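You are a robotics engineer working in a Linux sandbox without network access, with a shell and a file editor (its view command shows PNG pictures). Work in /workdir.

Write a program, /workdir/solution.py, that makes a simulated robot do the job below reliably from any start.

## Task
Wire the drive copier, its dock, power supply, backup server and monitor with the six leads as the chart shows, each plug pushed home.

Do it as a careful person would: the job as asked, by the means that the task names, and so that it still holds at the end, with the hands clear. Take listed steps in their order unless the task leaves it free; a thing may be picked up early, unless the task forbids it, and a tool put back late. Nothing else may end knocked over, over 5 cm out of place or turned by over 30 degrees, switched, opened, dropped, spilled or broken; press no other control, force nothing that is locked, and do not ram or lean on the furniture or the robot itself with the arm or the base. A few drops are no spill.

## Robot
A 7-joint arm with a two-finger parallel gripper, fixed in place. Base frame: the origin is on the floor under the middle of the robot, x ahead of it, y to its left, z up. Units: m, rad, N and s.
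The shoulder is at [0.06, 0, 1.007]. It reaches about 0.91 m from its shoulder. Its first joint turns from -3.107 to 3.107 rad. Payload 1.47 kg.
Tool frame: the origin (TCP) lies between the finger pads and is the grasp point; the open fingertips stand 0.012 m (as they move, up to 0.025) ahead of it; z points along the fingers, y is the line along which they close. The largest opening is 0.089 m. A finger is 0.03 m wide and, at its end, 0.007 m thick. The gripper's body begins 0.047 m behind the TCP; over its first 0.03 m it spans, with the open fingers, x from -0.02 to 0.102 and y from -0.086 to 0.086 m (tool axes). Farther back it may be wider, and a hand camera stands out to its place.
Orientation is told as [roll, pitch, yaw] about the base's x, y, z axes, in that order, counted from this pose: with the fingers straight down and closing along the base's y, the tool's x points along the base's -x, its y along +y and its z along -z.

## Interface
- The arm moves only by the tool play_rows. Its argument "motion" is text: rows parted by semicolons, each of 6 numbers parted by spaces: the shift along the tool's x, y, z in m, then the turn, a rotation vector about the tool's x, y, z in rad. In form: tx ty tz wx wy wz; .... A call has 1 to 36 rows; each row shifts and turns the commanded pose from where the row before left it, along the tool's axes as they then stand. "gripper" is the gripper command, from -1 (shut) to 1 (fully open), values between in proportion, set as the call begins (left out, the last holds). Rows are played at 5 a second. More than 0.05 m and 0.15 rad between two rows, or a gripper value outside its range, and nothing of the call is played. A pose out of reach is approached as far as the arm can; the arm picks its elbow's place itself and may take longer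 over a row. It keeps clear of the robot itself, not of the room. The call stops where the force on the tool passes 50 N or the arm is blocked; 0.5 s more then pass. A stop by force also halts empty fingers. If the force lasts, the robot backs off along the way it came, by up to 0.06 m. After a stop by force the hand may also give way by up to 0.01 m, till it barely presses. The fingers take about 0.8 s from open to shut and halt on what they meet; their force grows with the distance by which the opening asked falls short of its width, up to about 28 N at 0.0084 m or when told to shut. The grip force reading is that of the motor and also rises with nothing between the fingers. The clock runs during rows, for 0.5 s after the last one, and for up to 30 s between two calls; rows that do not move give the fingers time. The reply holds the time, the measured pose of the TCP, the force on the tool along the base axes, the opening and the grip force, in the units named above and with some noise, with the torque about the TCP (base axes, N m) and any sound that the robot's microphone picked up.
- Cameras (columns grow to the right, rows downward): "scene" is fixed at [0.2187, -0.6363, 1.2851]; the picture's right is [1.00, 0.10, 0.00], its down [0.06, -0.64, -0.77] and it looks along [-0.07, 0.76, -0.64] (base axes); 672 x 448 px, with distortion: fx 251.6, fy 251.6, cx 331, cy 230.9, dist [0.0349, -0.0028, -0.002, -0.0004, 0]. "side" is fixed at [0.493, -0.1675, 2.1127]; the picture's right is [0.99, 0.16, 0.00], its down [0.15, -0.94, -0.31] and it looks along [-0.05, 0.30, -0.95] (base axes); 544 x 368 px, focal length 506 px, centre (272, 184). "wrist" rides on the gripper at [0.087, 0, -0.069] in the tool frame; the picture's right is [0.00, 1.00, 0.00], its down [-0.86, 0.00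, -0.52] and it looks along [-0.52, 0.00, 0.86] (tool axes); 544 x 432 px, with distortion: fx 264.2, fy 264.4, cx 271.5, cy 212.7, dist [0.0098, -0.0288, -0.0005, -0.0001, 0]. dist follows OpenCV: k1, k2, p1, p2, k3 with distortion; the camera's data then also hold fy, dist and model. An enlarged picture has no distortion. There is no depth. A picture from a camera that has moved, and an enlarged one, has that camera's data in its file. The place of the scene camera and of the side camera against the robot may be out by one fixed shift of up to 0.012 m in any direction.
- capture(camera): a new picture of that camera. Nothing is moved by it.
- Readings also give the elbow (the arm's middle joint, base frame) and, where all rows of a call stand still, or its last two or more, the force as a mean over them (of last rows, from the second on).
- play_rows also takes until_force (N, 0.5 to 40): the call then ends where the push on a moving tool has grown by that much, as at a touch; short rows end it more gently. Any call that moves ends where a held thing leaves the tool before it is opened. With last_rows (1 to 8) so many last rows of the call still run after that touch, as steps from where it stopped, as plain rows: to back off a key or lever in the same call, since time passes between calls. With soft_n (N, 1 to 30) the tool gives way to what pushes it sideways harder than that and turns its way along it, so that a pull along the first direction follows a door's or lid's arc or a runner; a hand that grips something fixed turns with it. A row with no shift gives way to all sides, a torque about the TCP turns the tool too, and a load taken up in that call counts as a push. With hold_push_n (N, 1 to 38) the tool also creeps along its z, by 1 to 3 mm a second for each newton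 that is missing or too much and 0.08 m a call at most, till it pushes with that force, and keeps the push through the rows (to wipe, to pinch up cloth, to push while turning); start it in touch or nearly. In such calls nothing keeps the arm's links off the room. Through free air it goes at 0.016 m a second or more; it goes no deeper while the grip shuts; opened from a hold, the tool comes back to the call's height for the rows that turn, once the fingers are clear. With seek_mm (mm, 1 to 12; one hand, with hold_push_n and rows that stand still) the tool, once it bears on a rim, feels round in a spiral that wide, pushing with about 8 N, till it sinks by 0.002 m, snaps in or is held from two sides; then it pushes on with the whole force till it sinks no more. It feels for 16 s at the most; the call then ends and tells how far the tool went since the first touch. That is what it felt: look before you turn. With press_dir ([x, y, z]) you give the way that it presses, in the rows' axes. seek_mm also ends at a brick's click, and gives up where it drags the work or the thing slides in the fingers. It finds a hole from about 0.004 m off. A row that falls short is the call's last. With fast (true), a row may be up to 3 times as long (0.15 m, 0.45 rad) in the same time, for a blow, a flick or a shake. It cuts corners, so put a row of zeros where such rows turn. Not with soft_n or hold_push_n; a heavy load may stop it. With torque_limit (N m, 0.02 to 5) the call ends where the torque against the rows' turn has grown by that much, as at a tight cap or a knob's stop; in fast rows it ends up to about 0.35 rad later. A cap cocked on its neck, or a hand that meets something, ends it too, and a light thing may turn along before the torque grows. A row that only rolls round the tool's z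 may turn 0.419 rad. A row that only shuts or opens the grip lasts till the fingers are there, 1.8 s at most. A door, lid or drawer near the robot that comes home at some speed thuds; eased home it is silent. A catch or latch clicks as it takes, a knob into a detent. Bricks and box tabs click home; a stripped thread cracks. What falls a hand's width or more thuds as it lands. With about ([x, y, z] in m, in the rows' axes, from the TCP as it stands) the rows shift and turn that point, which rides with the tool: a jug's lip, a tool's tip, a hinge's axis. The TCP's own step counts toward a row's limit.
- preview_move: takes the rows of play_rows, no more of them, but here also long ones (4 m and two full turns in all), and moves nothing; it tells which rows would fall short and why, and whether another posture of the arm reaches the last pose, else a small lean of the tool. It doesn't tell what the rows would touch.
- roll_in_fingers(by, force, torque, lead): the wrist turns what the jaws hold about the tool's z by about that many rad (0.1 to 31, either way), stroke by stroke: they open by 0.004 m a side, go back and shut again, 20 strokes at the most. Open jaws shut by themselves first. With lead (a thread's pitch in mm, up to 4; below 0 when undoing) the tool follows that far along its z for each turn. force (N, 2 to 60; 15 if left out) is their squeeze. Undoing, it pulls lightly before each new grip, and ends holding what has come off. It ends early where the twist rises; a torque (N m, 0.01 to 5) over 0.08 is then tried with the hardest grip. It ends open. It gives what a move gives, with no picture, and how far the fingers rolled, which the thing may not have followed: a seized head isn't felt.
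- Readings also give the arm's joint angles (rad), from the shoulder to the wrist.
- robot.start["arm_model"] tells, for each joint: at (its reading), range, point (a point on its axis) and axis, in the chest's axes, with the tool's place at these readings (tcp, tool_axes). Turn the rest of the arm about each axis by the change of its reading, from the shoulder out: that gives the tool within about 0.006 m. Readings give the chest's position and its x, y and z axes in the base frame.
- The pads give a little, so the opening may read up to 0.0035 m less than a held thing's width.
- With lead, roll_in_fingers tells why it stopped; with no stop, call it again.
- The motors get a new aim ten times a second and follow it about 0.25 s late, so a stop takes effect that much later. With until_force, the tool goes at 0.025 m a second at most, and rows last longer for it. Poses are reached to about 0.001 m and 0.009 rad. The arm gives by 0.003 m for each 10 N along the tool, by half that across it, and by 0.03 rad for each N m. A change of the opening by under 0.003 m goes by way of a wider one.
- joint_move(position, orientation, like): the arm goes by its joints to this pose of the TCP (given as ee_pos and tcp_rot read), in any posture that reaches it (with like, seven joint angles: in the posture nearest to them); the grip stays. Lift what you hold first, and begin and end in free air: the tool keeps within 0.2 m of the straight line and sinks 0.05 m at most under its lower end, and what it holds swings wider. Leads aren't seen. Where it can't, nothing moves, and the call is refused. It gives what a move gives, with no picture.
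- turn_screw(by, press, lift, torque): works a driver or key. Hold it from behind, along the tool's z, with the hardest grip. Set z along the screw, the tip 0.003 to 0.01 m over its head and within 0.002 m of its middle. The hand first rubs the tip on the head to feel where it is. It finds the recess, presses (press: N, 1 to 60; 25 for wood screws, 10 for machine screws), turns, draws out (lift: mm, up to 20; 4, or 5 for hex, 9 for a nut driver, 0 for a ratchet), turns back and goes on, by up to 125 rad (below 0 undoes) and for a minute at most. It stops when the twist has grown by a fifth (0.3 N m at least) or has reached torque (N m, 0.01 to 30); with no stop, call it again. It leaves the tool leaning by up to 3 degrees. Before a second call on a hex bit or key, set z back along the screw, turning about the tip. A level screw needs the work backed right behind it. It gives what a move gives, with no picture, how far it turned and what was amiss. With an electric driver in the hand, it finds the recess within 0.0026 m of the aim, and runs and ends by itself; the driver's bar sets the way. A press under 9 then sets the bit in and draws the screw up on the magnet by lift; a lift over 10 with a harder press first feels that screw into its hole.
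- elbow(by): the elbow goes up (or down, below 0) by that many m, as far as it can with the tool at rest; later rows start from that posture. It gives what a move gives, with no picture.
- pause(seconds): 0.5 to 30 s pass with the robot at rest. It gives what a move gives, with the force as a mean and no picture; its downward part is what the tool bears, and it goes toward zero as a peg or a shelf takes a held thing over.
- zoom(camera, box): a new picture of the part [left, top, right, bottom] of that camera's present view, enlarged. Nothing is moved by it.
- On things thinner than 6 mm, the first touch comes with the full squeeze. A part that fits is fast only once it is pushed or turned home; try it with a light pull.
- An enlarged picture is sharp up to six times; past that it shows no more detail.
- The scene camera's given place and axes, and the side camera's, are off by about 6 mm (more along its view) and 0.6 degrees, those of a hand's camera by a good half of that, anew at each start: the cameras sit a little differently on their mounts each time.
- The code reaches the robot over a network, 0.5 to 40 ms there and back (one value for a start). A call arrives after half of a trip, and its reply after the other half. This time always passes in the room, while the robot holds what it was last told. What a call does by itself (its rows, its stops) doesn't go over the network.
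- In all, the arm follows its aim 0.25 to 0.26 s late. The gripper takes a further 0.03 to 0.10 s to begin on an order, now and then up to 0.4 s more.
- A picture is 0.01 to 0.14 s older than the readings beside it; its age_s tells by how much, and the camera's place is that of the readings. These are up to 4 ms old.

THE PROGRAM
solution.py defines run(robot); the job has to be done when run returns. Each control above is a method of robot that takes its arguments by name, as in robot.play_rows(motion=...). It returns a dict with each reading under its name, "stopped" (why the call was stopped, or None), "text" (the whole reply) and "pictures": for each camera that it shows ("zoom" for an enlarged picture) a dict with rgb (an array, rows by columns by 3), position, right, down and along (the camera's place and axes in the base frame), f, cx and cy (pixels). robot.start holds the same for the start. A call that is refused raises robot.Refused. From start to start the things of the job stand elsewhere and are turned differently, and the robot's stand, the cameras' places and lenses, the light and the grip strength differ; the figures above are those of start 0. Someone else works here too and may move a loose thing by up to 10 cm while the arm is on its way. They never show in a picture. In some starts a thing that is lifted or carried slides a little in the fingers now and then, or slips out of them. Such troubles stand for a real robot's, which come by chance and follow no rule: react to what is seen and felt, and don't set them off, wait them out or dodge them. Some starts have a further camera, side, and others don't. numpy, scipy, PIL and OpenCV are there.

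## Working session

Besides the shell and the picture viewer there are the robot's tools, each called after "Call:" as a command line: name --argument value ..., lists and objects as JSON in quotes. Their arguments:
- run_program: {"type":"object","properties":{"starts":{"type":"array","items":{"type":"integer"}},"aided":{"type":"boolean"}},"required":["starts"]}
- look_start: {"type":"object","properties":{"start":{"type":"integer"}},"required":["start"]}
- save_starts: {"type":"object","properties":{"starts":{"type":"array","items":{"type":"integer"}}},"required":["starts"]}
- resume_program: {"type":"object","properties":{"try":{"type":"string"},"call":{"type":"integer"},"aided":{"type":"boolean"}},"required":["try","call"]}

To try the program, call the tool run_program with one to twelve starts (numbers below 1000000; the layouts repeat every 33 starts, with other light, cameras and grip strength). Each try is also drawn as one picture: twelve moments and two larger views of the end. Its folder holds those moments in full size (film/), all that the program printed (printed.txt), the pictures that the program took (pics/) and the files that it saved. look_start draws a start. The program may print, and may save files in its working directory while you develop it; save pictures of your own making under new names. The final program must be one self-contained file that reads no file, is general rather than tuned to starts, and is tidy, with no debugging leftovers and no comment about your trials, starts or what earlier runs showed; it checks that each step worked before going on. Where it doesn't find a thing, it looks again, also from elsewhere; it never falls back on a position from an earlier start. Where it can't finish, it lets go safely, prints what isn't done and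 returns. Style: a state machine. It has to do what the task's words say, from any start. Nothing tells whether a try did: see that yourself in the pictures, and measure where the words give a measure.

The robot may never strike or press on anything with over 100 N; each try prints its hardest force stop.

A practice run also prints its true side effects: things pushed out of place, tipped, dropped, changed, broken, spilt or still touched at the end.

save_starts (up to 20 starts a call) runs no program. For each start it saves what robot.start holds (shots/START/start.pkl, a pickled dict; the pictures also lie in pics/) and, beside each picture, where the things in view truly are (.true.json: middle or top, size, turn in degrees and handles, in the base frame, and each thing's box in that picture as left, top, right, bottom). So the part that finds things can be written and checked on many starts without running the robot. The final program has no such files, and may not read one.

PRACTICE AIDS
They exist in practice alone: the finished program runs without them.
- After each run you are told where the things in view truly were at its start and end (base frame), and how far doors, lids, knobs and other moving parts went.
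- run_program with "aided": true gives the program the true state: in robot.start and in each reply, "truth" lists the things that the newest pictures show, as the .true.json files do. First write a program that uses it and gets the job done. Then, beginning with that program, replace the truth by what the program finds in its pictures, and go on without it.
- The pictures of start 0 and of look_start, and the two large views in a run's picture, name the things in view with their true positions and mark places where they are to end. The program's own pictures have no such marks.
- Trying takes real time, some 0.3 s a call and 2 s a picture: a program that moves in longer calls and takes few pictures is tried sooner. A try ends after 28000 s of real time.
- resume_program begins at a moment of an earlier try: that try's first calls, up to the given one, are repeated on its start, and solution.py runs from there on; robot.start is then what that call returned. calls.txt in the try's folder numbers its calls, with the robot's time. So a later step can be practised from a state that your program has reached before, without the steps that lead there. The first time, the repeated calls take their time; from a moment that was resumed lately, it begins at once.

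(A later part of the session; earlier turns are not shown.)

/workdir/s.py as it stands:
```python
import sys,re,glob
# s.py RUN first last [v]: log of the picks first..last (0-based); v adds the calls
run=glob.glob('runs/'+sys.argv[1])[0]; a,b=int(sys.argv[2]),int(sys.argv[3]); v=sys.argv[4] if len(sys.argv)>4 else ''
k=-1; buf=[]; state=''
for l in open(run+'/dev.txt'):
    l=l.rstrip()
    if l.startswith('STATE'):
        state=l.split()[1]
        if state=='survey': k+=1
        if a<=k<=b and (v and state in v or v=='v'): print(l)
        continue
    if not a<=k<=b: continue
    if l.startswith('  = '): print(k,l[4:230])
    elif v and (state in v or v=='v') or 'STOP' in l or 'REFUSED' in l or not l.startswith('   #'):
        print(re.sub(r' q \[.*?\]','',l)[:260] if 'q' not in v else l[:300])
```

Call:
run_program --starts '[131,132,133,134,135,136,137,138,139,140,141,142]'

```text
start 131: the program ran to its end; ended at 931 s after 571 calls; force stops 0; side effects: none; picture: runs/028_start131/film.png
truly, at the start (base frame, m): red lead middle [0.385, 0.343, 0.742]; red plug middle [0.254, 0.439, 0.745], turned 44.0 degrees; red plug middle [0.291, 0.476, 0.745], turned 44.0 degrees; green lead middle [0.292, 0.287, 0.742]; green plug middle [0.171, 0.394, 0.745], turned 39.0 degrees; green plug middle [0.211, 0.427, 0.745], turned 39.0 degrees; white lead middle [0.664, 0.172, 0.743]; white plug middle [0.57, 0.189, 0.746], turned 75.0 degrees; white plug middle [0.584, 0.239, 0.746], turned 75.0 degrees; black lead middle [0.601, 0.073, 0.743]; black plug middle [0.498, 0.069, 0.746], turned 78.0 degrees; black plug middle [0.509, 0.12, 0.746], turned 78.0 degrees; yellow lead middle [0.808, -0.01, 0.743]; yellow plug middle [0.701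, 0.044, 0.746], turned 50.0 degrees; yellow plug middle [0.735, 0.084, 0.746], turned 50.0 degrees; purple lead middle [0.691, -0.059, 0.743]
truly, at the end (base frame, m): red lead middle [0.416, 0.383, 0.754]; red plug middle [0.289, 0.578, 0.773], turned -44.0 degrees; red plug middle [0.558, 0.31, 0.774], turned -45.0 degrees; green lead middle [0.372, 0.321, 0.751]; green plug middle [0.324, 0.543, 0.773], turned -45.0 degrees; green plug middle [0.593, 0.275, 0.773], turned -45.0 degrees; white lead middle [0.38, 0.452, 0.765]; white plug middle [0.36, 0.508, 0.774], turned -45.0 degrees; white plug middle [0.422, 0.446, 0.774], turned -45.0 degrees; black lead middle [0.435, 0.322, 0.758]; black plug middle [0.46, 0.408, 0.774], turned -45.0 degrees; black plug middle [0.522, 0.346, 0.774], turned -45.0 degrees; yellow lead middle [0.612, 0.103, 0.757]; yellow plug middle [0.63, 0.241, 0.774], turned -45.0 degrees; yellow plug middle [0.743, 0.127, 0.774], turned -45.0 degrees; purple lead middle [0.668, 0.039, 0.755]
12 F.. 2wL...... 9yC.... V

start 132: the program ran to its end; ended at 1022 s after 623 calls; force stops 0; side effects: none; picture: runs/028_start132/film.png
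truly, at the start (base frame, m): red lead middle [0.399, 0.411, 0.742]; red plug middle [0.275, 0.507, 0.745], turned 54.0 degrees; red plug middle [0.306, 0.549, 0.745], turned 54.0 degrees; green lead middle [0.256, 0.407, 0.742]; green plug middle [0.125, 0.501, 0.745], turned 45.0 degrees; green plug middle [0.162, 0.538, 0.745], turned 45.0 degrees; white lead middle [0.596, 0.291, 0.743]; white plug middle [0.505, 0.338, 0.746], turned 48.0 degrees; white plug middle [0.54, 0.377, 0.746], turned 48.0 degrees; black lead middle [0.549, 0.138, 0.745]; black plug middle [0.473, 0.131, 0.746], turned 58.0 degrees; black plug middle [0.501, 0.175, 0.746], turned 58.0 degrees; yellow lead middle [0.776, 0.113, 0.743]; yellow plug middle [0.676, 0.146, 0.746], turned 79.0 degrees; yellow plug middle [0.686, 0.197, 0.746], turned 79.0 degrees; purple lead middle [0.618, -0.024, 0.743]
truly, at the end (base frame, m): red lead middle [0.351, 0.445, 0.754]; red plug middle [0.289, 0.65, 0.774], turned -45.0 degrees; red plug middle [0.557, 0.381, 0.774], turned -45.0 degrees; green lead middle [0.371, 0.391, 0.754]; green plug middle [0.593, 0.345, 0.773], turned -45.0 degrees; white lead middle [0.328, 0.475, 0.757]; white plug middle [0.36, 0.579, 0.774], turned -45.0 degrees; white plug middle [0.422, 0.517, 0.774], turned -46.0 degrees; black lead middle [0.457, 0.394, 0.769]; black plug middle [0.46, 0.478, 0.774], turned -45.0 degrees; black plug middle [0.522, 0.416, 0.774], turned -45.0 degrees; yellow lead middle [0.617, 0.173, 0.756]; yellow plug middle [0.63, 0.312, 0.774], turned -45.0 degrees; yellow plug middle [0.743, 0.198, 0.774], turned -45.0 degrees; purple lead middle [0.657, 0.129, 0.757]; purple plug middle [0.663, 0.275, 0.774], turned -46.0 degrees
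12 F.... 4w?.. 7yL.. 10wC 11wC.... V

start 133: the program ran to its end; ended at 992 s after 634 calls; force stops 0; side effects: none; picture: runs/028_start133/film.png
truly, at the start (base frame, m): red lead middle [0.438, -0.129, 0.742]; red plug middle [0.42, 0.033, 0.745], turned -9.0 degrees; red plug middle [0.472, 0.025, 0.745], turned -9.0 degrees; green lead middle [0.36, 0.045, 0.742]; green plug middle [0.338, 0.206, 0.745], turned -2.0 degrees; green plug middle [0.39, 0.204, 0.745], turned -2.0 degrees; white lead middle [0.414, -0.361, 0.743]; white plug middle [0.395, -0.261, 0.746], turned -4.0 degrees; white plug middle [0.447, -0.264, 0.746], turned -4.0 degrees; black lead middle [0.32, -0.274, 0.743]; black plug middle [0.337, -0.173, 0.746], turned -24.0 degrees; black plug middle [0.384, -0.194, 0.746], turned -24.0 degrees; yellow lead middle [0.477, -0.597, 0.744]; yellow plug middle [0.41, -0.502, 0.746], turned 26.0 degrees; yellow plug middle [0.457, -0.479, 0.746], turned 26.0 degrees; purple lead middle [0.374, -0.533, 0.743]
truly, at the end (base frame, m): red lead middle [0.421, -0.045, 0.756]; red plug middle [0.513, 0.155, 0.774], turned -90.0 degrees; red plug middle [0.513, -0.225, 0.774], turned -91.0 degrees; green lead middle [0.408, -0.083, 0.762]; green plug middle [0.513, 0.105, 0.774], turned -90.0 degrees; green plug middle [0.513, -0.275, 0.774], turned -90.0 degrees; white lead middle [0.417, 0.007, 0.76]; white plug middle [0.514, 0.055, 0.774], turned -90.0 degrees; white plug middle [0.513, -0.033, 0.773], turned -90.0 degrees; black lead middle [0.418, -0.137, 0.757]; black plug middle [0.514, -0.087, 0.774], turned -90.0 degrees; black plug middle [0.514, -0.175, 0.774], turned -90.0 degrees; yellow lead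 middle [0.407, -0.412, 0.756]; yellow plug middle [0.515, -0.325, 0.774], turned -90.0 degrees; yellow plug middle [0.515, -0.485, 0.774], turned -90.0 degrees; purple lead middle [0.4, -0.5, 0.756]
12 F...... 6bC.. 9yL. 11yC 12yL... V

start 134: the program ran to its end; ended at 1011 s after 621 calls; force stops 0; side effects: none; picture: runs/028_start134/film.png
truly, at the start (base frame, m): red lead middle [0.413, 0.266, 0.742]; red plug middle [0.278, 0.321, 0.745], turned 81.0 degrees; red plug middle [0.286, 0.373, 0.745], turned 81.0 degrees; green lead middle [0.243, 0.212, 0.742]; green plug middle [0.14, 0.337, 0.745], turned 30.0 degrees; green plug middle [0.185, 0.363, 0.745], turned 30.0 degrees; white lead middle [0.691, 0.067, 0.763]; white plug middle [0.623, 0.055, 0.746], turned 80.0 degrees; white plug middle [0.633, 0.106, 0.746], turned 80.0 degrees; black lead middle [0.488, 0.027, 0.743]; black plug middle [0.407, 0.09, 0.746], turned 38.0 degrees; black plug middle [0.448, 0.122, 0.746], turned 38.0 degrees; yellow lead middle [0.788, -0.097, 0.743]; yellow plug middle [0.686, -0.035, 0.746], turned 46.0 degrees; yellow plug middle [0.722, 0.002, 0.746], turned 46.0 degrees; purple lead middle [0.727, -0.234, 0.743]
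truly, at the end (base frame, m): red lead middle [0.445, 0.276, 0.752]; red plug middle [0.324, 0.472, 0.773], turned -42.0 degrees; red plug middle [0.593, 0.204, 0.774], turned -45.0 degrees; green lead middle [0.407, 0.215, 0.752]; green plug middle [0.359, 0.437, 0.773], turned -45.0 degrees; green plug middle [0.628, 0.169, 0.774], turned -45.0 degrees; white lead middle [0.401, 0.37, 0.772]; white plug middle [0.395, 0.402, 0.774], turned -162.0 degrees; white plug middle [0.457, 0.34, 0.774], turned -46.0 degrees; black lead middle [0.46, 0.201, 0.758]; black plug middle [0.495, 0.302, 0.774], turned -45.0 degrees; black plug middle [0.558, 0.239, 0.774], turned -45.0 degrees; yellow lead middle [0.647, -0.002, 0.756]; yellow plug middle [0.665, 0.134, 0.774], turned -45.0 degrees; yellow plug middle [0.778, 0.021, 0.774], turned -45.0 degrees; purple lead middle [0.704, 0.001, 0.767]
12 F.. 2wL. 4wL 5wkpp+ 6ppp+... 10yL.... V

start 135: the program ran to its end; ended at 957 s after 601 calls; force stops 0; side effects: none; picture: runs/028_start135/film.png
truly, at the start (base frame, m): red lead middle [0.409, 0.285, 0.742]; red plug middle [0.325, 0.419, 0.745], turned 29.0 degrees; red plug middle [0.369, 0.444, 0.745], turned 22.0 degrees; green lead middle [0.436, 0.206, 0.745]; green plug middle [0.289, 0.284, 0.745], turned 56.0 degrees; green plug middle [0.315, 0.299, 0.745], turned 48.0 degrees; white lead middle [0.679, 0.092, 0.743]; white plug middle [0.577, 0.103, 0.746], turned 69.0 degrees; white plug middle [0.596, 0.152, 0.746], turned 69.0 degrees; black lead middle [0.564, 0.222, 0.743]; black plug middle [0.469, 0.26, 0.746], turned 53.0 degrees; black plug middle [0.498, 0.301, 0.746], turned 55.0 degrees; yellow lead middle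 [0.803, -0.073, 0.743]; yellow plug middle [0.734, 0.025, 0.746], turned 22.0 degrees; yellow plug middle [0.783, 0.044, 0.746], turned 22.0 degrees; purple lead middle [0.738, -0.108, 0.743]
truly, at the end (base frame, m): red lead middle [0.458, 0.281, 0.753]; red plug middle [0.36, 0.508, 0.774], turned -45.0 degrees; red plug middle [0.628, 0.239, 0.774], turned -45.0 degrees; green lead middle [0.443, 0.249, 0.752]; green plug middle [0.395, 0.473, 0.774], turned -45.0 degrees; green plug middle [0.664, 0.204, 0.773], turned -45.0 degrees; white lead middle [0.401, 0.371, 0.762]; white plug middle [0.493, 0.375, 0.774], turned -45.0 degrees; white plug middle [0.43, 0.438, 0.774], turned -46.0 degrees; black lead middle [0.526, 0.225, 0.756]; black plug middle [0.531, 0.337, 0.774], turned -45.0 degrees; black plug middle [0.593, 0.275, 0.774], turned -45.0 degrees; yellow lead middle [0.681, 0.035, 0.758]; yellow plug middle [0.7, 0.17, 0.774], turned -45.0 degrees; yellow plug middle [0.814, 0.057, 0.774], turned -44.0 degrees; purple lead middle [0.74, -0.035, 0.755]
12 F...... 6yC 7yC.. 10wC.... V

start 136: the program ran to its end; ended at 1323 s after 843 calls; force stops 0; side effects: none; picture: runs/028_start136/film.png
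truly, at the start (base frame, m): red lead middle [0.428, 0.431, 0.742]; red plug middle [0.295, 0.524, 0.745], turned 46.0 degrees; red plug middle [0.332, 0.561, 0.745], turned 46.0 degrees; green lead middle [0.378, 0.324, 0.742]; green plug middle [0.235, 0.4, 0.745], turned 53.0 degrees; green plug middle [0.266, 0.441, 0.745], turned 53.0 degrees; white lead middle [0.584, 0.213, 0.743]; white plug middle [0.511, 0.285, 0.746], turned 31.0 degrees; white plug middle [0.555, 0.312, 0.746], turned 31.0 degrees; black lead middle [0.52, 0.132, 0.743]; black plug middle [0.44, 0.166, 0.746], turned 67.0 degrees; black plug middle [0.461, 0.214, 0.746], turned 67.0 degrees; yellow lead middle [0.616, 0.063, 0.743]; yellow plug middle [0.518, 0.13, 0.747], turned 43.0 degrees; yellow plug middle [0.556, 0.166, 0.746], turned 43.0 degrees; purple lead middle [0.746, -0.01, 0.743]
truly, at the end (base frame, m): red lead middle [0.409, 0.398, 0.757]; red plug middle [0.324, 0.614, 0.773], turned -44.0 degrees; red plug middle [0.592, 0.346, 0.774], turned -48.0 degrees; green lead middle [0.454, 0.364, 0.753]; green plug middle [0.359, 0.579, 0.773], turned -45.0 degrees; green plug middle [0.628, 0.31, 0.773], turned -45.0 degrees; white lead middle [0.4, 0.445, 0.799]; white plug middle [0.457, 0.481, 0.774], turned -45.0 degrees; white plug middle [0.395, 0.544, 0.774], turned 13.0 degrees; black lead middle [0.493, 0.335, 0.757]; black plug middle [0.496, 0.443, 0.774], turned -44.0 degrees; black plug middle [0.557, 0.38, 0.775], turned -44.0 degrees; yellow lead middle [0.648, 0.141, 0.757]; yellow plug middle [0.665, 0.276, 0.774], turned -45.0 degrees; yellow plug middle [0.778, 0.163, 0.774], turned -45.0 degrees; purple lead middle [0.704, 0.073, 0.755]
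12 F. 1pL...... V 9yC 10y~L. 12rC.. 15wx 16wx 17wC.... V

start 137: the program ran to its end; ended at 869 s after 540 calls; force stops 0; side effects: none; picture: runs/028_start137/film.png
truly, at the start (base frame, m): red lead middle [0.438, 0.399, 0.742]; red plug middle [0.296, 0.477, 0.745], turned 52.0 degrees; red plug middle [0.328, 0.518, 0.745], turned 52.0 degrees; green lead middle [0.279, 0.411, 0.742]; green plug middle [0.188, 0.542, 0.745], turned 29.0 degrees; green plug middle [0.233, 0.567, 0.745], turned 29.0 degrees; white lead middle [0.626, 0.185, 0.743]; white plug middle [0.558, 0.243, 0.746], turned 36.0 degrees; white plug middle [0.601, 0.273, 0.746], turned 36.0 degrees; black lead middle [0.523, 0.154, 0.743]; black plug middle [0.428, 0.194, 0.746], turned 53.0 degrees; black plug middle [0.46, 0.236, 0.746], turned 53.0 degrees; yellow lead middle [0.805, -0.021, 0.744]; yellow plug middle [0.738, 0.078, 0.747], turned 21.0 degrees; yellow plug middle [0.787, 0.097, 0.746], turned 20.0 degrees; purple lead middle [0.725, 0.019, 0.743]
truly, at the end (base frame, m): red lead middle [0.439, 0.419, 0.754]; red plug middle [0.324, 0.614, 0.774], turned -45.0 degrees; red plug middle [0.593, 0.345, 0.773], turned -45.0 degrees; green lead middle [0.406, 0.356, 0.752]; green plug middle [0.359, 0.579, 0.772], turned -45.0 degrees; green plug middle [0.628, 0.31, 0.773], turned -45.0 degrees; white lead middle [0.366, 0.452, 0.755]; white plug middle [0.395, 0.544, 0.774], turned -45.0 degrees; white plug middle [0.457, 0.481, 0.773], turned -45.0 degrees; black lead middle [0.461, 0.341, 0.757]; black plug middle [0.496, 0.443, 0.774], turned -45.0 degrees; black plug middle [0.558, 0.381, 0.773], turned -45.0 degrees; yellow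 lead middle [0.649, 0.138, 0.755]; yellow plug middle [0.665, 0.276, 0.774], turned -45.0 degrees; yellow plug middle [0.778, 0.163, 0.773], turned -46.0 degrees; purple lead middle [0.704, 0.079, 0.755]
12 F.......... 10yL.. V

start 138: the program ran to its end; ended at 2183 s after 1405 calls; force stops 0; side effects: none; picture: runs/028_start138/film.png
truly, at the start (base frame, m): red lead middle [0.301, 0.358, 0.742]; red plug middle [0.226, 0.471, 0.745], turned 40.0 degrees; red plug middle [0.266, 0.504, 0.745], turned 40.0 degrees; green lead middle [0.226, 0.294, 0.742]; green plug middle [0.109, 0.398, 0.745], turned 48.0 degrees; green plug middle [0.143, 0.437, 0.745], turned 48.0 degrees; white lead middle [0.45, 0.173, 0.743]; white plug middle [0.383, 0.251, 0.746], turned 26.0 degrees; white plug middle [0.43, 0.274, 0.746], turned 26.0 degrees; black lead middle [0.342, 0.272, 0.744]; black plug middle [0.269, 0.32, 0.746], turned 63.0 degrees; black plug middle [0.293, 0.366, 0.746], turned 63.0 degrees; yellow lead middle [0.675, 0.004, 0.743]; yellow plug middle [0.581, 0.077, 0.746], turned 39.0 degrees; yellow plug middle [0.622, 0.11, 0.746], turned 39.0 degrees; purple lead middle [0.528, -0.029, 0.743]
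truly, at the end (base frame, m): red lead middle [0.229, 0.415, 0.751]; red plug middle [0.183, 0.614, 0.774], turned -45.0 degrees; red plug middle [0.451, 0.346, 0.774], turned -46.0 degrees; green lead middle [0.262, 0.36, 0.752]; green plug middle [0.218, 0.579, 0.773], turned -46.0 degrees; green plug middle [0.487, 0.31, 0.773], turned -45.0 degrees; white lead middle [0.258, 0.509, 0.772]; white plug middle [0.316, 0.481, 0.773], turned -150.0 degrees; white plug middle [0.254, 0.543, 0.774], turned 67.0 degrees; black lead middle [0.301, 0.372, 0.762]; black plug middle [0.354, 0.443, 0.774], turned -45.0 degrees; black plug middle [0.415, 0.381, 0.774], turned -48.0 degrees; yellow lead middle [0.506, 0.139, 0.757]; yellow plug middle [0.524, 0.276, 0.774], turned -45.0 degrees; yellow plug middle [0.637, 0.163, 0.774], turned -45.0 degrees; purple lead middle [0.56, 0.075, 0.754]
12 F.. 2bC 3bL 4bkp+. 6rC 7rC 8rC 9rC 10rC 11rC. 13rC.... V. 20wC 21wL 22wx 23wx. 25wSC 26wSC 27wSC 28wSx 29wSC 30wSC. 32gBx 33gC.. VRR V

start 139: the program ran to its end; ended at 880 s after 550 calls; force stops 0; side effects: none; picture: runs/028_start139/film.png
truly, at the start (base frame, m): red lead middle [0.422, 0.341, 0.742]; red plug middle [0.278, 0.415, 0.745], turned 54.0 degrees; red plug middle [0.309, 0.457, 0.745], turned 54.0 degrees; green lead middle [0.196, 0.268, 0.731]; green plug middle [0.13, 0.414, 0.745], turned 15.0 degrees; green plug middle [0.18, 0.427, 0.745], turned 15.0 degrees; white lead middle [0.565, 0.248, 0.743]; white plug middle [0.474, 0.292, 0.746], turned 52.0 degrees; white plug middle [0.506, 0.333, 0.746], turned 52.0 degrees; black lead middle [0.453, 0.061, 0.743]; black plug middle [0.385, 0.138, 0.746], turned 27.0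 degrees; black plug middle [0.431, 0.161, 0.746], turned 27.0 degrees; yellow lead middle [0.784, -0.001, 0.743]; yellow plug middle [0.672, 0.029, 0.746], turned 67.0 degrees; yellow plug middle [0.692, 0.077, 0.746], turned 67.0 degrees; purple lead middle [0.704, -0.072, 0.743]
truly, at the end (base frame, m): red lead middle [0.378, 0.411, 0.761]; red plug middle [0.289, 0.579, 0.774], turned -45.0 degrees; red plug middle [0.558, 0.31, 0.774], turned -45.0 degrees; green lead middle [0.37, 0.321, 0.755]; green plug middle [0.324, 0.544, 0.774], turned -45.0 degrees; green plug middle [0.593, 0.275, 0.774], turned -45.0 degrees; white lead middle [0.32, 0.411, 0.758]; white plug middle [0.36, 0.508, 0.773], turned -45.0 degrees; white plug middle [0.422, 0.446, 0.774], turned -45.0 degrees; black lead middle [0.424, 0.307, 0.759]; black plug middle [0.46, 0.408, 0.775], turned -45.0 degrees; black plug middle [0.522, 0.346, 0.774], turned -45.0 degrees; yellow lead middle [0.611, 0.105, 0.756]; yellow plug middle [0.63, 0.241, 0.774], turned -45.0 degrees; yellow plug middle [0.743, 0.128, 0.774], turned -45.0 degrees; purple lead middle [0.668, 0.108, 0.77]
12 F........ 8yL.... V

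start 140: the program ran to its end; ended at 1233 s after 772 calls; force stops 0; side effects: none; picture: runs/028_start140/film.png
truly, at the start (base frame, m): red lead middle [0.386, 0.353, 0.744]; red plug middle [0.22, 0.403, 0.745], turned 64.0 degrees; red plug middle [0.276, 0.458, 0.745], turned 69.0 degrees; green lead middle [0.289, 0.37, 0.742]; green plug middle [0.129, 0.388, 0.745], turned 74.0 degrees; green plug middle [0.141, 0.439, 0.745], turned 76.0 degrees; white lead middle [0.561, 0.19, 0.743]; white plug middle [0.46, 0.198, 0.746], turned 73.0 degrees; white plug middle [0.476, 0.248, 0.746], turned 70.0 degrees; black lead middle [0.433, 0.083, 0.743]; black plug middle [0.336, 0.116, 0.746], turned 57.0 degrees; black plug middle [0.364, 0.159, 0.746], turned 57.0 degrees; yellow lead middle [0.727, 0.005, 0.743]; yellow plug middle [0.619, 0.049, 0.746], turned 60.0 degrees; yellow plug middle [0.644, 0.094, 0.746], turned 60.0 degrees; purple lead middle [0.684, -0.06, 0.743]
truly, at the end (base frame, m): red lead middle [0.372, 0.328, 0.763]; red plug middle [0.254, 0.543, 0.774], turned 136.0 degrees; red plug middle [0.522, 0.275, 0.774], turned -46.0 degrees; green lead middle [0.371, 0.331, 0.763]; green plug middle [0.289, 0.508, 0.773], turned 135.0 degrees; green plug middle [0.558, 0.239, 0.774], turned -45.0 degrees; white lead middle [0.313, 0.374, 0.764]; white plug middle [0.386, 0.411, 0.774], turned -45.0 degrees; white plug middle [0.324, 0.473, 0.774], turned -44.0 degrees; black lead middle [0.373, 0.302, 0.757]; black plug middle [0.425, 0.372, 0.774], turned -45.0 degrees; black plug middle [0.487, 0.31, 0.774], turned -47.0 degrees; yellow lead middle [0.573, 0.072, 0.758]; yellow plug middle [0.594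, 0.205, 0.774], turned -45.0 degrees; yellow plug middle [0.708, 0.092, 0.774], turned -45.0 degrees; purple lead middle [0.631, 0.003, 0.755]
12 F.. 2rL.... 7yC 8wL 9wC 10wC 11wL..... 17yC. V

start 141: the program ran to its end; ended at 1007 s after 629 calls; force stops 0; side effects: none; picture: runs/028_start141/film.png
truly, at the start (base frame, m): red lead middle [0.304, 0.406, 0.742]; red plug middle [0.218, 0.543, 0.745], turned 23.0 degrees; red plug middle [0.266, 0.564, 0.745], turned 23.0 degrees; green lead middle [0.273, 0.468, 0.746]; green plug middle [0.126, 0.533, 0.745], turned 55.0 degrees; green plug middle [0.156, 0.575, 0.745], turned 55.0 degrees; white lead middle [0.605, 0.154, 0.743]; white plug middle [0.543, 0.191, 0.746], turned 78.0 degrees; white plug middle [0.554, 0.242, 0.746], turned 78.0 degrees; black lead middle [0.511, 0.215, 0.743]; black plug middle [0.467, 0.259, 0.746], turned 75.0 degrees; black plug middle [0.48, 0.309, 0.746], turned 75.0 degrees; yellow lead middle [0.712, 0.027, 0.743]; yellow plug middle [0.642, 0.124, 0.746], turned 23.0 degrees; yellow plug middle [0.69, 0.144, 0.746], turned 23.0 degrees; purple lead middle [0.685, -0.126, 0.743]
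truly, at the end (base frame, m): red lead middle [0.341, 0.369, 0.758]; red plug middle [0.289, 0.579, 0.774], turned -44.0 degrees; red plug middle [0.558, 0.31, 0.774], turned -44.0 degrees; green lead middle [0.45, 0.338, 0.777]; green plug middle [0.593, 0.275, 0.773], turned -45.0 degrees; green plug middle [0.325, 0.542, 0.774], turned 141.0 degrees; white lead middle [0.344, 0.411, 0.768]; white plug middle [0.36, 0.508, 0.774], turned 136.0 degrees; white plug middle [0.422, 0.446, 0.773], turned 135.0 degrees; black lead middle [0.436, 0.392, 0.761]; black plug middle [0.46, 0.408, 0.774], turned -45.0 degrees; black plug middle [0.522, 0.346, 0.774], turned -45.0 degrees; yellow lead middle [0.611, 0.104, 0.758]; yellow plug middle [0.63, 0.241, 0.774], turned -45.0 degrees; yellow plug middle [0.743, 0.128, 0.774], turned -45.0 degrees; purple lead middle [0.668, 0.039, 0.755]
12 F 0wL.... 5bL...... 12gL.. V

start 142: the program ran to its end; ended at 1160 s after 710 calls; force stops 0; side effects: none; picture: runs/028_start142/film.png
truly, at the start (base frame, m): red lead middle [0.441, -0.051, 0.742]; red plug middle [0.415, 0.092, 0.745], turned 24.0 degrees; red plug middle [0.463, 0.113, 0.745], turned 24.0 degrees; green lead middle [0.266, -0.1, 0.742]; green plug middle [0.291, 0.06, 0.745], turned -18.0 degrees; green plug middle [0.34, 0.044, 0.745], turned -18.0 degrees; white lead middle [0.39, -0.428, 0.743]; white plug middle [0.425, -0.332, 0.746], turned -34.0 degrees; white plug middle [0.468, -0.361, 0.746], turned -34.0 degrees; black lead middle [0.281, -0.435, 0.743]; black plug middle [0.288, -0.333, 0.746], turned -18.0 degrees; black plug middle [0.337, -0.349, 0.746], turned -18.0 degrees; yellow lead middle [0.479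, -0.582, 0.743]; yellow plug middle [0.41, -0.489, 0.747], turned 29.0 degrees; yellow plug middle [0.455, -0.463, 0.746], turned 29.0 degrees; purple lead middle [0.348, -0.636, 0.743]
truly, at the end (base frame, m): red lead middle [0.407, -0.077, 0.753]; red plug middle [0.513, 0.105, 0.774], turned -90.0 degrees; red plug middle [0.514, -0.275, 0.774], turned -90.0 degrees; green lead middle [0.394, -0.138, 0.752]; green plug middle [0.513, 0.055, 0.774], turned -90.0 degrees; green plug middle [0.514, -0.325, 0.774], turned -90.0 degrees; white lead middle [0.454, -0.011, 0.763]; white plug middle [0.514, 0.005, 0.774], turned 71.0 degrees; white plug middle [0.514, -0.083, 0.774], turned -90.0 degrees; black lead middle [0.418, -0.178, 0.757]; black plug middle [0.514, -0.137, 0.774], turned -90.0 degrees; black plug middle [0.514, -0.225, 0.773], turned -90.0 degrees; yellow lead middle [0.406, -0.457, 0.755]; yellow plug middle [0.516, -0.375, 0.774], turned -89.0 degrees; yellow plug middle [0.516, -0.535, 0.774], turned -90.0 degrees; purple lead middle [0.447, -0.495, 0.765]
12 F 0rL..... 6bC. 8p~L.. 11yL... 15gL 16gC 17gL. V
```

```bash
cd /workdir; cp -r src src_v5; for d in runs/028_*; do echo -n "$d pops $(grep -c 'pop' $d/dev.txt) lost $(grep -c 'left the' $d/dev.txt) thud $(grep -c 'thud' $d/dev.txt) short $(grep -c "robot's body" $d/dev.txt) | "; grep '= gaps' $d/dev.txt | tail -5 | sed 's/.*gaps //' | grep -oP ' -?\d+\.\d y-?\d+ f[\d.]+' | awk '{printf "%s ", $1}'; echo; done; grep -h "heard" runs/028_*/dev.txt | grep -oP "heard: [a-z ,]+" | sort | uniq -c
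```

```text
runs/028_start131 pops 0 lost 0 thud 0 short 0 | 0.3 0.1 -0.3 0.0 0.3 0.2 0.1 0.5 0.1 -0.4 0.4 0.4 
runs/028_start132 pops 0 lost 0 thud 0 short 0 | -0.4 -0.4 -0.3 -0.0 -0.1 -0.1 0.1 0.2 0.1 0.1 0.0 0.1 
runs/028_start133 pops 0 lost 0 thud 0 short 0 | -0.9 -0.3 -0.7 -0.1 -0.1 -0.1 0.0 -0.3 -0.1 -0.3 0.1 0.0 
runs/028_start134 pops 0 lost 0 thud 0 short 0 | 0.6 0.0 -0.2 -0.4 -0.3 -0.6 -0.4 -0.6 -0.4 -0.2 -0.5 0.8 
runs/028_start135 pops 0 lost 0 thud 0 short 0 | -1.0 -1.0 -0.4 -0.3 -0.2 -0.5 -0.4 -0.3 -0.4 -0.6 -0.4 -0.2 
runs/028_start136 pops 2 lost 0 thud 1 short 0 | 0.4 0.5 0.0 0.4 0.7 0.7 0.4 0.2 -0.1 -0.1 0.4 0.3 
runs/028_start137 pops 0 lost 0 thud 0 short 0 | -1.1 -0.1 -0.8 -0.8 -0.7 -0.0 0.5 -0.0 -0.1 -0.4 0.2 -0.4 
runs/028_start138 pops 1 lost 0 thud 0 short 2 | -0.0 1.0 0.3 -0.2 -0.2 0.8 -0.0 0.0 -0.2 -0.3 0.1 0.6 
runs/028_start139 pops 0 lost 0 thud 0 short 0 | -1.0 -1.3 -0.5 -0.6 -0.2 -0.3 -0.2 -0.4 -0.2 -0.5 -0.4 -0.3 
runs/028_start140 pops 0 lost 0 thud 0 short 0 | -0.3 -0.3 -0.5 -0.2 0.1 0.1 -0.0 -0.1 -0.1 -0.1 -0.2 0.7 
runs/028_start141 pops 0 lost 0 thud 0 short 0 | -0.3 0.3 -0.7 -0.3 -0.5 -0.4 -0.2 -0.2 -0.4 -0.4 -0.4 0.0 
runs/028_start142 pops 0 lost 0 thud 0 short 0 | -1.2 -0.9 -0.8 -0.7 -0.4 -0.4 -0.6 -0.6 -0.5 -0.6 -0.3 0.9 
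      1 heard: pop
      1 heard: pop, pop
      1 heard: pop, thud, thud
    148 heard: snap
```

View /workdir/runs/028_start138/film.png

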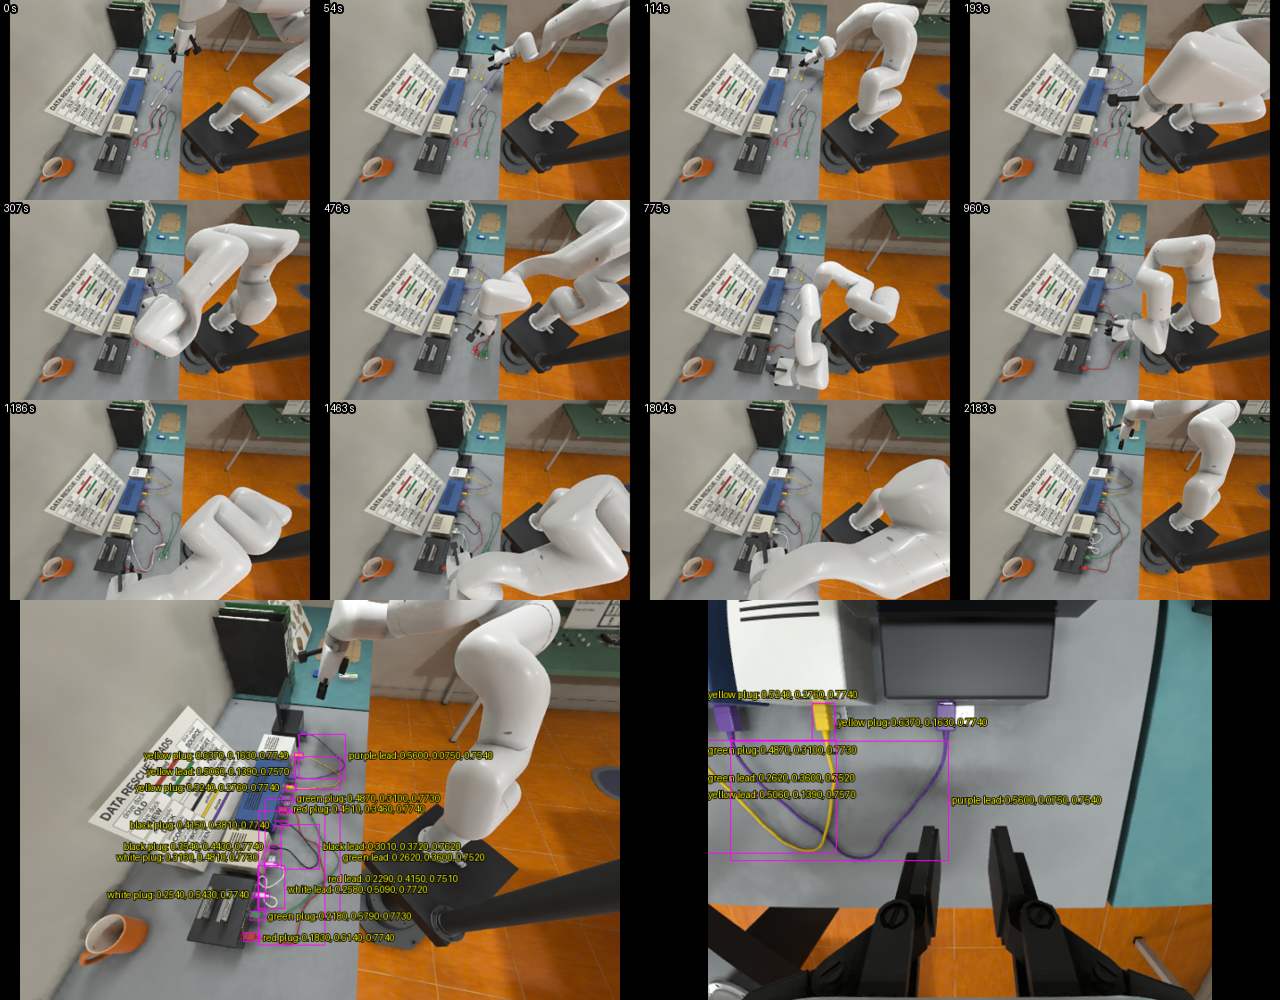

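```bash
cd /workdir && grep -B6 -A1 "heard: pop" runs/028_start136/dev.txt | cut -c1-230 | grep -v "zoom" ; echo; grep -B4 "heard: pop" runs/028_start138/dev.txt | cut -c1-230; python3 s.py 028_start136 7 10 | cut -c1-260
```

```text
   #311 play_rows press<push t 493.9 p [0.3827, 0.5316, 0.7966] F [-0.8, -1.0, 0.0] w 0.012 q [ 0.8  0.7  0.5  2.   1.1 -0.6 -1. ] STOP ['the tool went since the first touch: [0.0053, 0.0066, 0.0012]', 'heard: snap', 'stopped in r
  = nose (1.0 0.1 -0.6) -> release
STATE release #311 pic 63 real 588
   #312 play_rows open<withdraw<release t 495.0 p [0.3827, 0.5316, 0.7967] F [-0.2, -0.6, 0.4] w 0.02 q [ 0.8  0.7  0.5  2.   1.1 -0.6 -1. ]  
   #313 play_rows move<withdraw<release t 496.7 p [0.3542, 0.5032, 0.8564] F [-0.1, -0.4, -0.4] w 0.02 q [ 0.8  0.5  0.6  2.1  1.3 -0.6 -1.1]  
STATE survey #313 pic 63 real 592
   #314 play_rows move<rise<swing_to<swing t 498.4 p [0.3537, 0.5028, 0.9201] F [0.0, 0.2, -1.0] w 0.02 q [ 0.8  0.4  0.6  2.   1.7 -0.6 -1.5]  ['heard: pop']
   #315 joint_move joint_move<swing_to<swing<perch t 501.8 p [0.2938, 0.3599, 1.087] F [-0.5, -0.3, -0.1] w 0.02 q [ 0.5 -0.4  0.4  2.1  0.2  1.1  0.1]  ['heard: pop, thud, thud']

STATE release #585 pic 118 real 1237
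   #586 play_rows open<withdraw<release t 1031.9 p [0.2401, 0.5303, 0.7911] F [0.5, -0.4, 0.7] w 0.0195 q [ 1.2  0.9  0.5  2.2  0.8 -1.3 -0.4]  
   #587 play_rows move<withdraw<release t 1033.5 p [0.2117, 0.5017, 0.8502] F [0.5, -0.8, -1.1] w 0.02 q [ 1.2  0.7  0.6  2.4  0.9 -1.3 -0.4]  
STATE survey #587 pic 118 real 1243
   #588 play_rows move<rise<swing_to<swing t 1034.9 p [0.2112, 0.5022, 0.9813] F [-0.2, 0.0, 0.8] w 0.02 q [ 1.1  0.3  0.7  2.3  1.2 -1.  -0.7]  ['heard: pop, pop']
7 loose r(-388 -98)91/0.95 | r(-388 -46)92/0.94 | g(-349 -178)98/0.93 | g(-344 -226)124/0.92 | y(5 -110)7/0.94 | y(-159 -145)62/0.76
7 chose yellow (4.9 -110.4 7.0) yaw 7 pitch 0 roll -0 fit 0.94 ('server', 'NETWORK')
7 plug yellow (5.3 -111.2 7.6) yaw 8 pitch -0 roll 0 fit 0.94
7 plan tilt 45 skew 0 roll 0 flip 0 along -10 open 25 cost 0.3 direct
7 inhand vs held: d (0.1 0.0 -0.7) pitch 0.4 fit 0.90 w 14.8
   #345 play_rows press<push t 551.0 p [0.7655, 0.1489, 0.7958] F [-1.0, -1.2, 0.8] w 0.0148 STOP ['the tool went since the first touch: [0.0069, 0.0059, 0.0026]', 'heard: snap', 'stopped in row 3: it sank and bears again, or is held from two sides; the comman
7 nose (0.9 -0.6 0.3) -> release
8 gaps dock
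8 gaps supply COPIER 0.5 y-0 f0.96
8 gaps copier POWER 0.1 y-0 f0.94 | SCREEN 0.4 y0 f0.93
8 gaps server NETWORK 0.3 y-0 f0.95
8 gaps monitor SCREEN 0.3 y-1 f0.93
9 loose r(-389 -46)92/0.95 | r(-388 -98)91/0.94 | g(-350 -177)98/0.94 | g(-344 -225)126/0.90 | w(-260 -188)100/0.88 | w(-213 -248)152/0.80 | y(-140 -146)83/0.73
9 chose yellow (-139.9 -145.8 7.0) yaw 83 pitch -0 roll 0 fit 0.73 ('copier', 'NETWORK')
9 by_body limit 4.3 tangle 0.00 False 2s
9 plug yellow (-141.3 -145.7 8.5) yaw 84 pitch -5 roll 0 fit 0.90
9 plan tilt 15 skew 0 roll 0 flip 0 along 0 open 15 cost 0.0 pull at (-44 -142) by (139 57)
   #399 play_rows move<grasp t 620.6 p [0.506, 0.2525, 0.7683] F [-0.5, -0.3, 0.8] w 0.0151 STOP
   #402 play_rows move<pull_cable t 630.3 p [0.6288, 0.2029, 0.7822] F [-1.3, 2.0, 0.1] w 0.0026 STOP
10 loose r(-388 -46)91/0.95 | r(-387 -98)90/0.93 | g(-350 -178)99/0.96 | g(-343 -225)126/0.88 | w(-260 -188)100/0.88 | w(-213 -248)152/0.80 | y(-21 -106)102/0.82
10 chose yellow (-20.9 -106.0 7.0) yaw 102 pitch 0 roll -0 fit 0.82 ('copier', 'NETWORK')
10 plug yellow (-17.5 -106.0 10.7) yaw 100 pitch 2 roll 27 fit 0.84
10 plan tilt 38 skew 0 roll 0 flip 0 along -11 open 27 cost 3.1 direct
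10 grasp failed w 16.0 dz 0.5
10 plan tilt 38 skew 0 roll 0 flip 0 along -11 open 27 cost 3.1 via yellow (10.0 -130.0 6.5) yaw 0 pitch 0 roll 0 fit 0.84
   #441 play_rows move<lay_down t 691.7 p [0.5429, 0.2109, 0.7749] F [-0.5, -0.1, 0.5] w 0.0155 STOP
```

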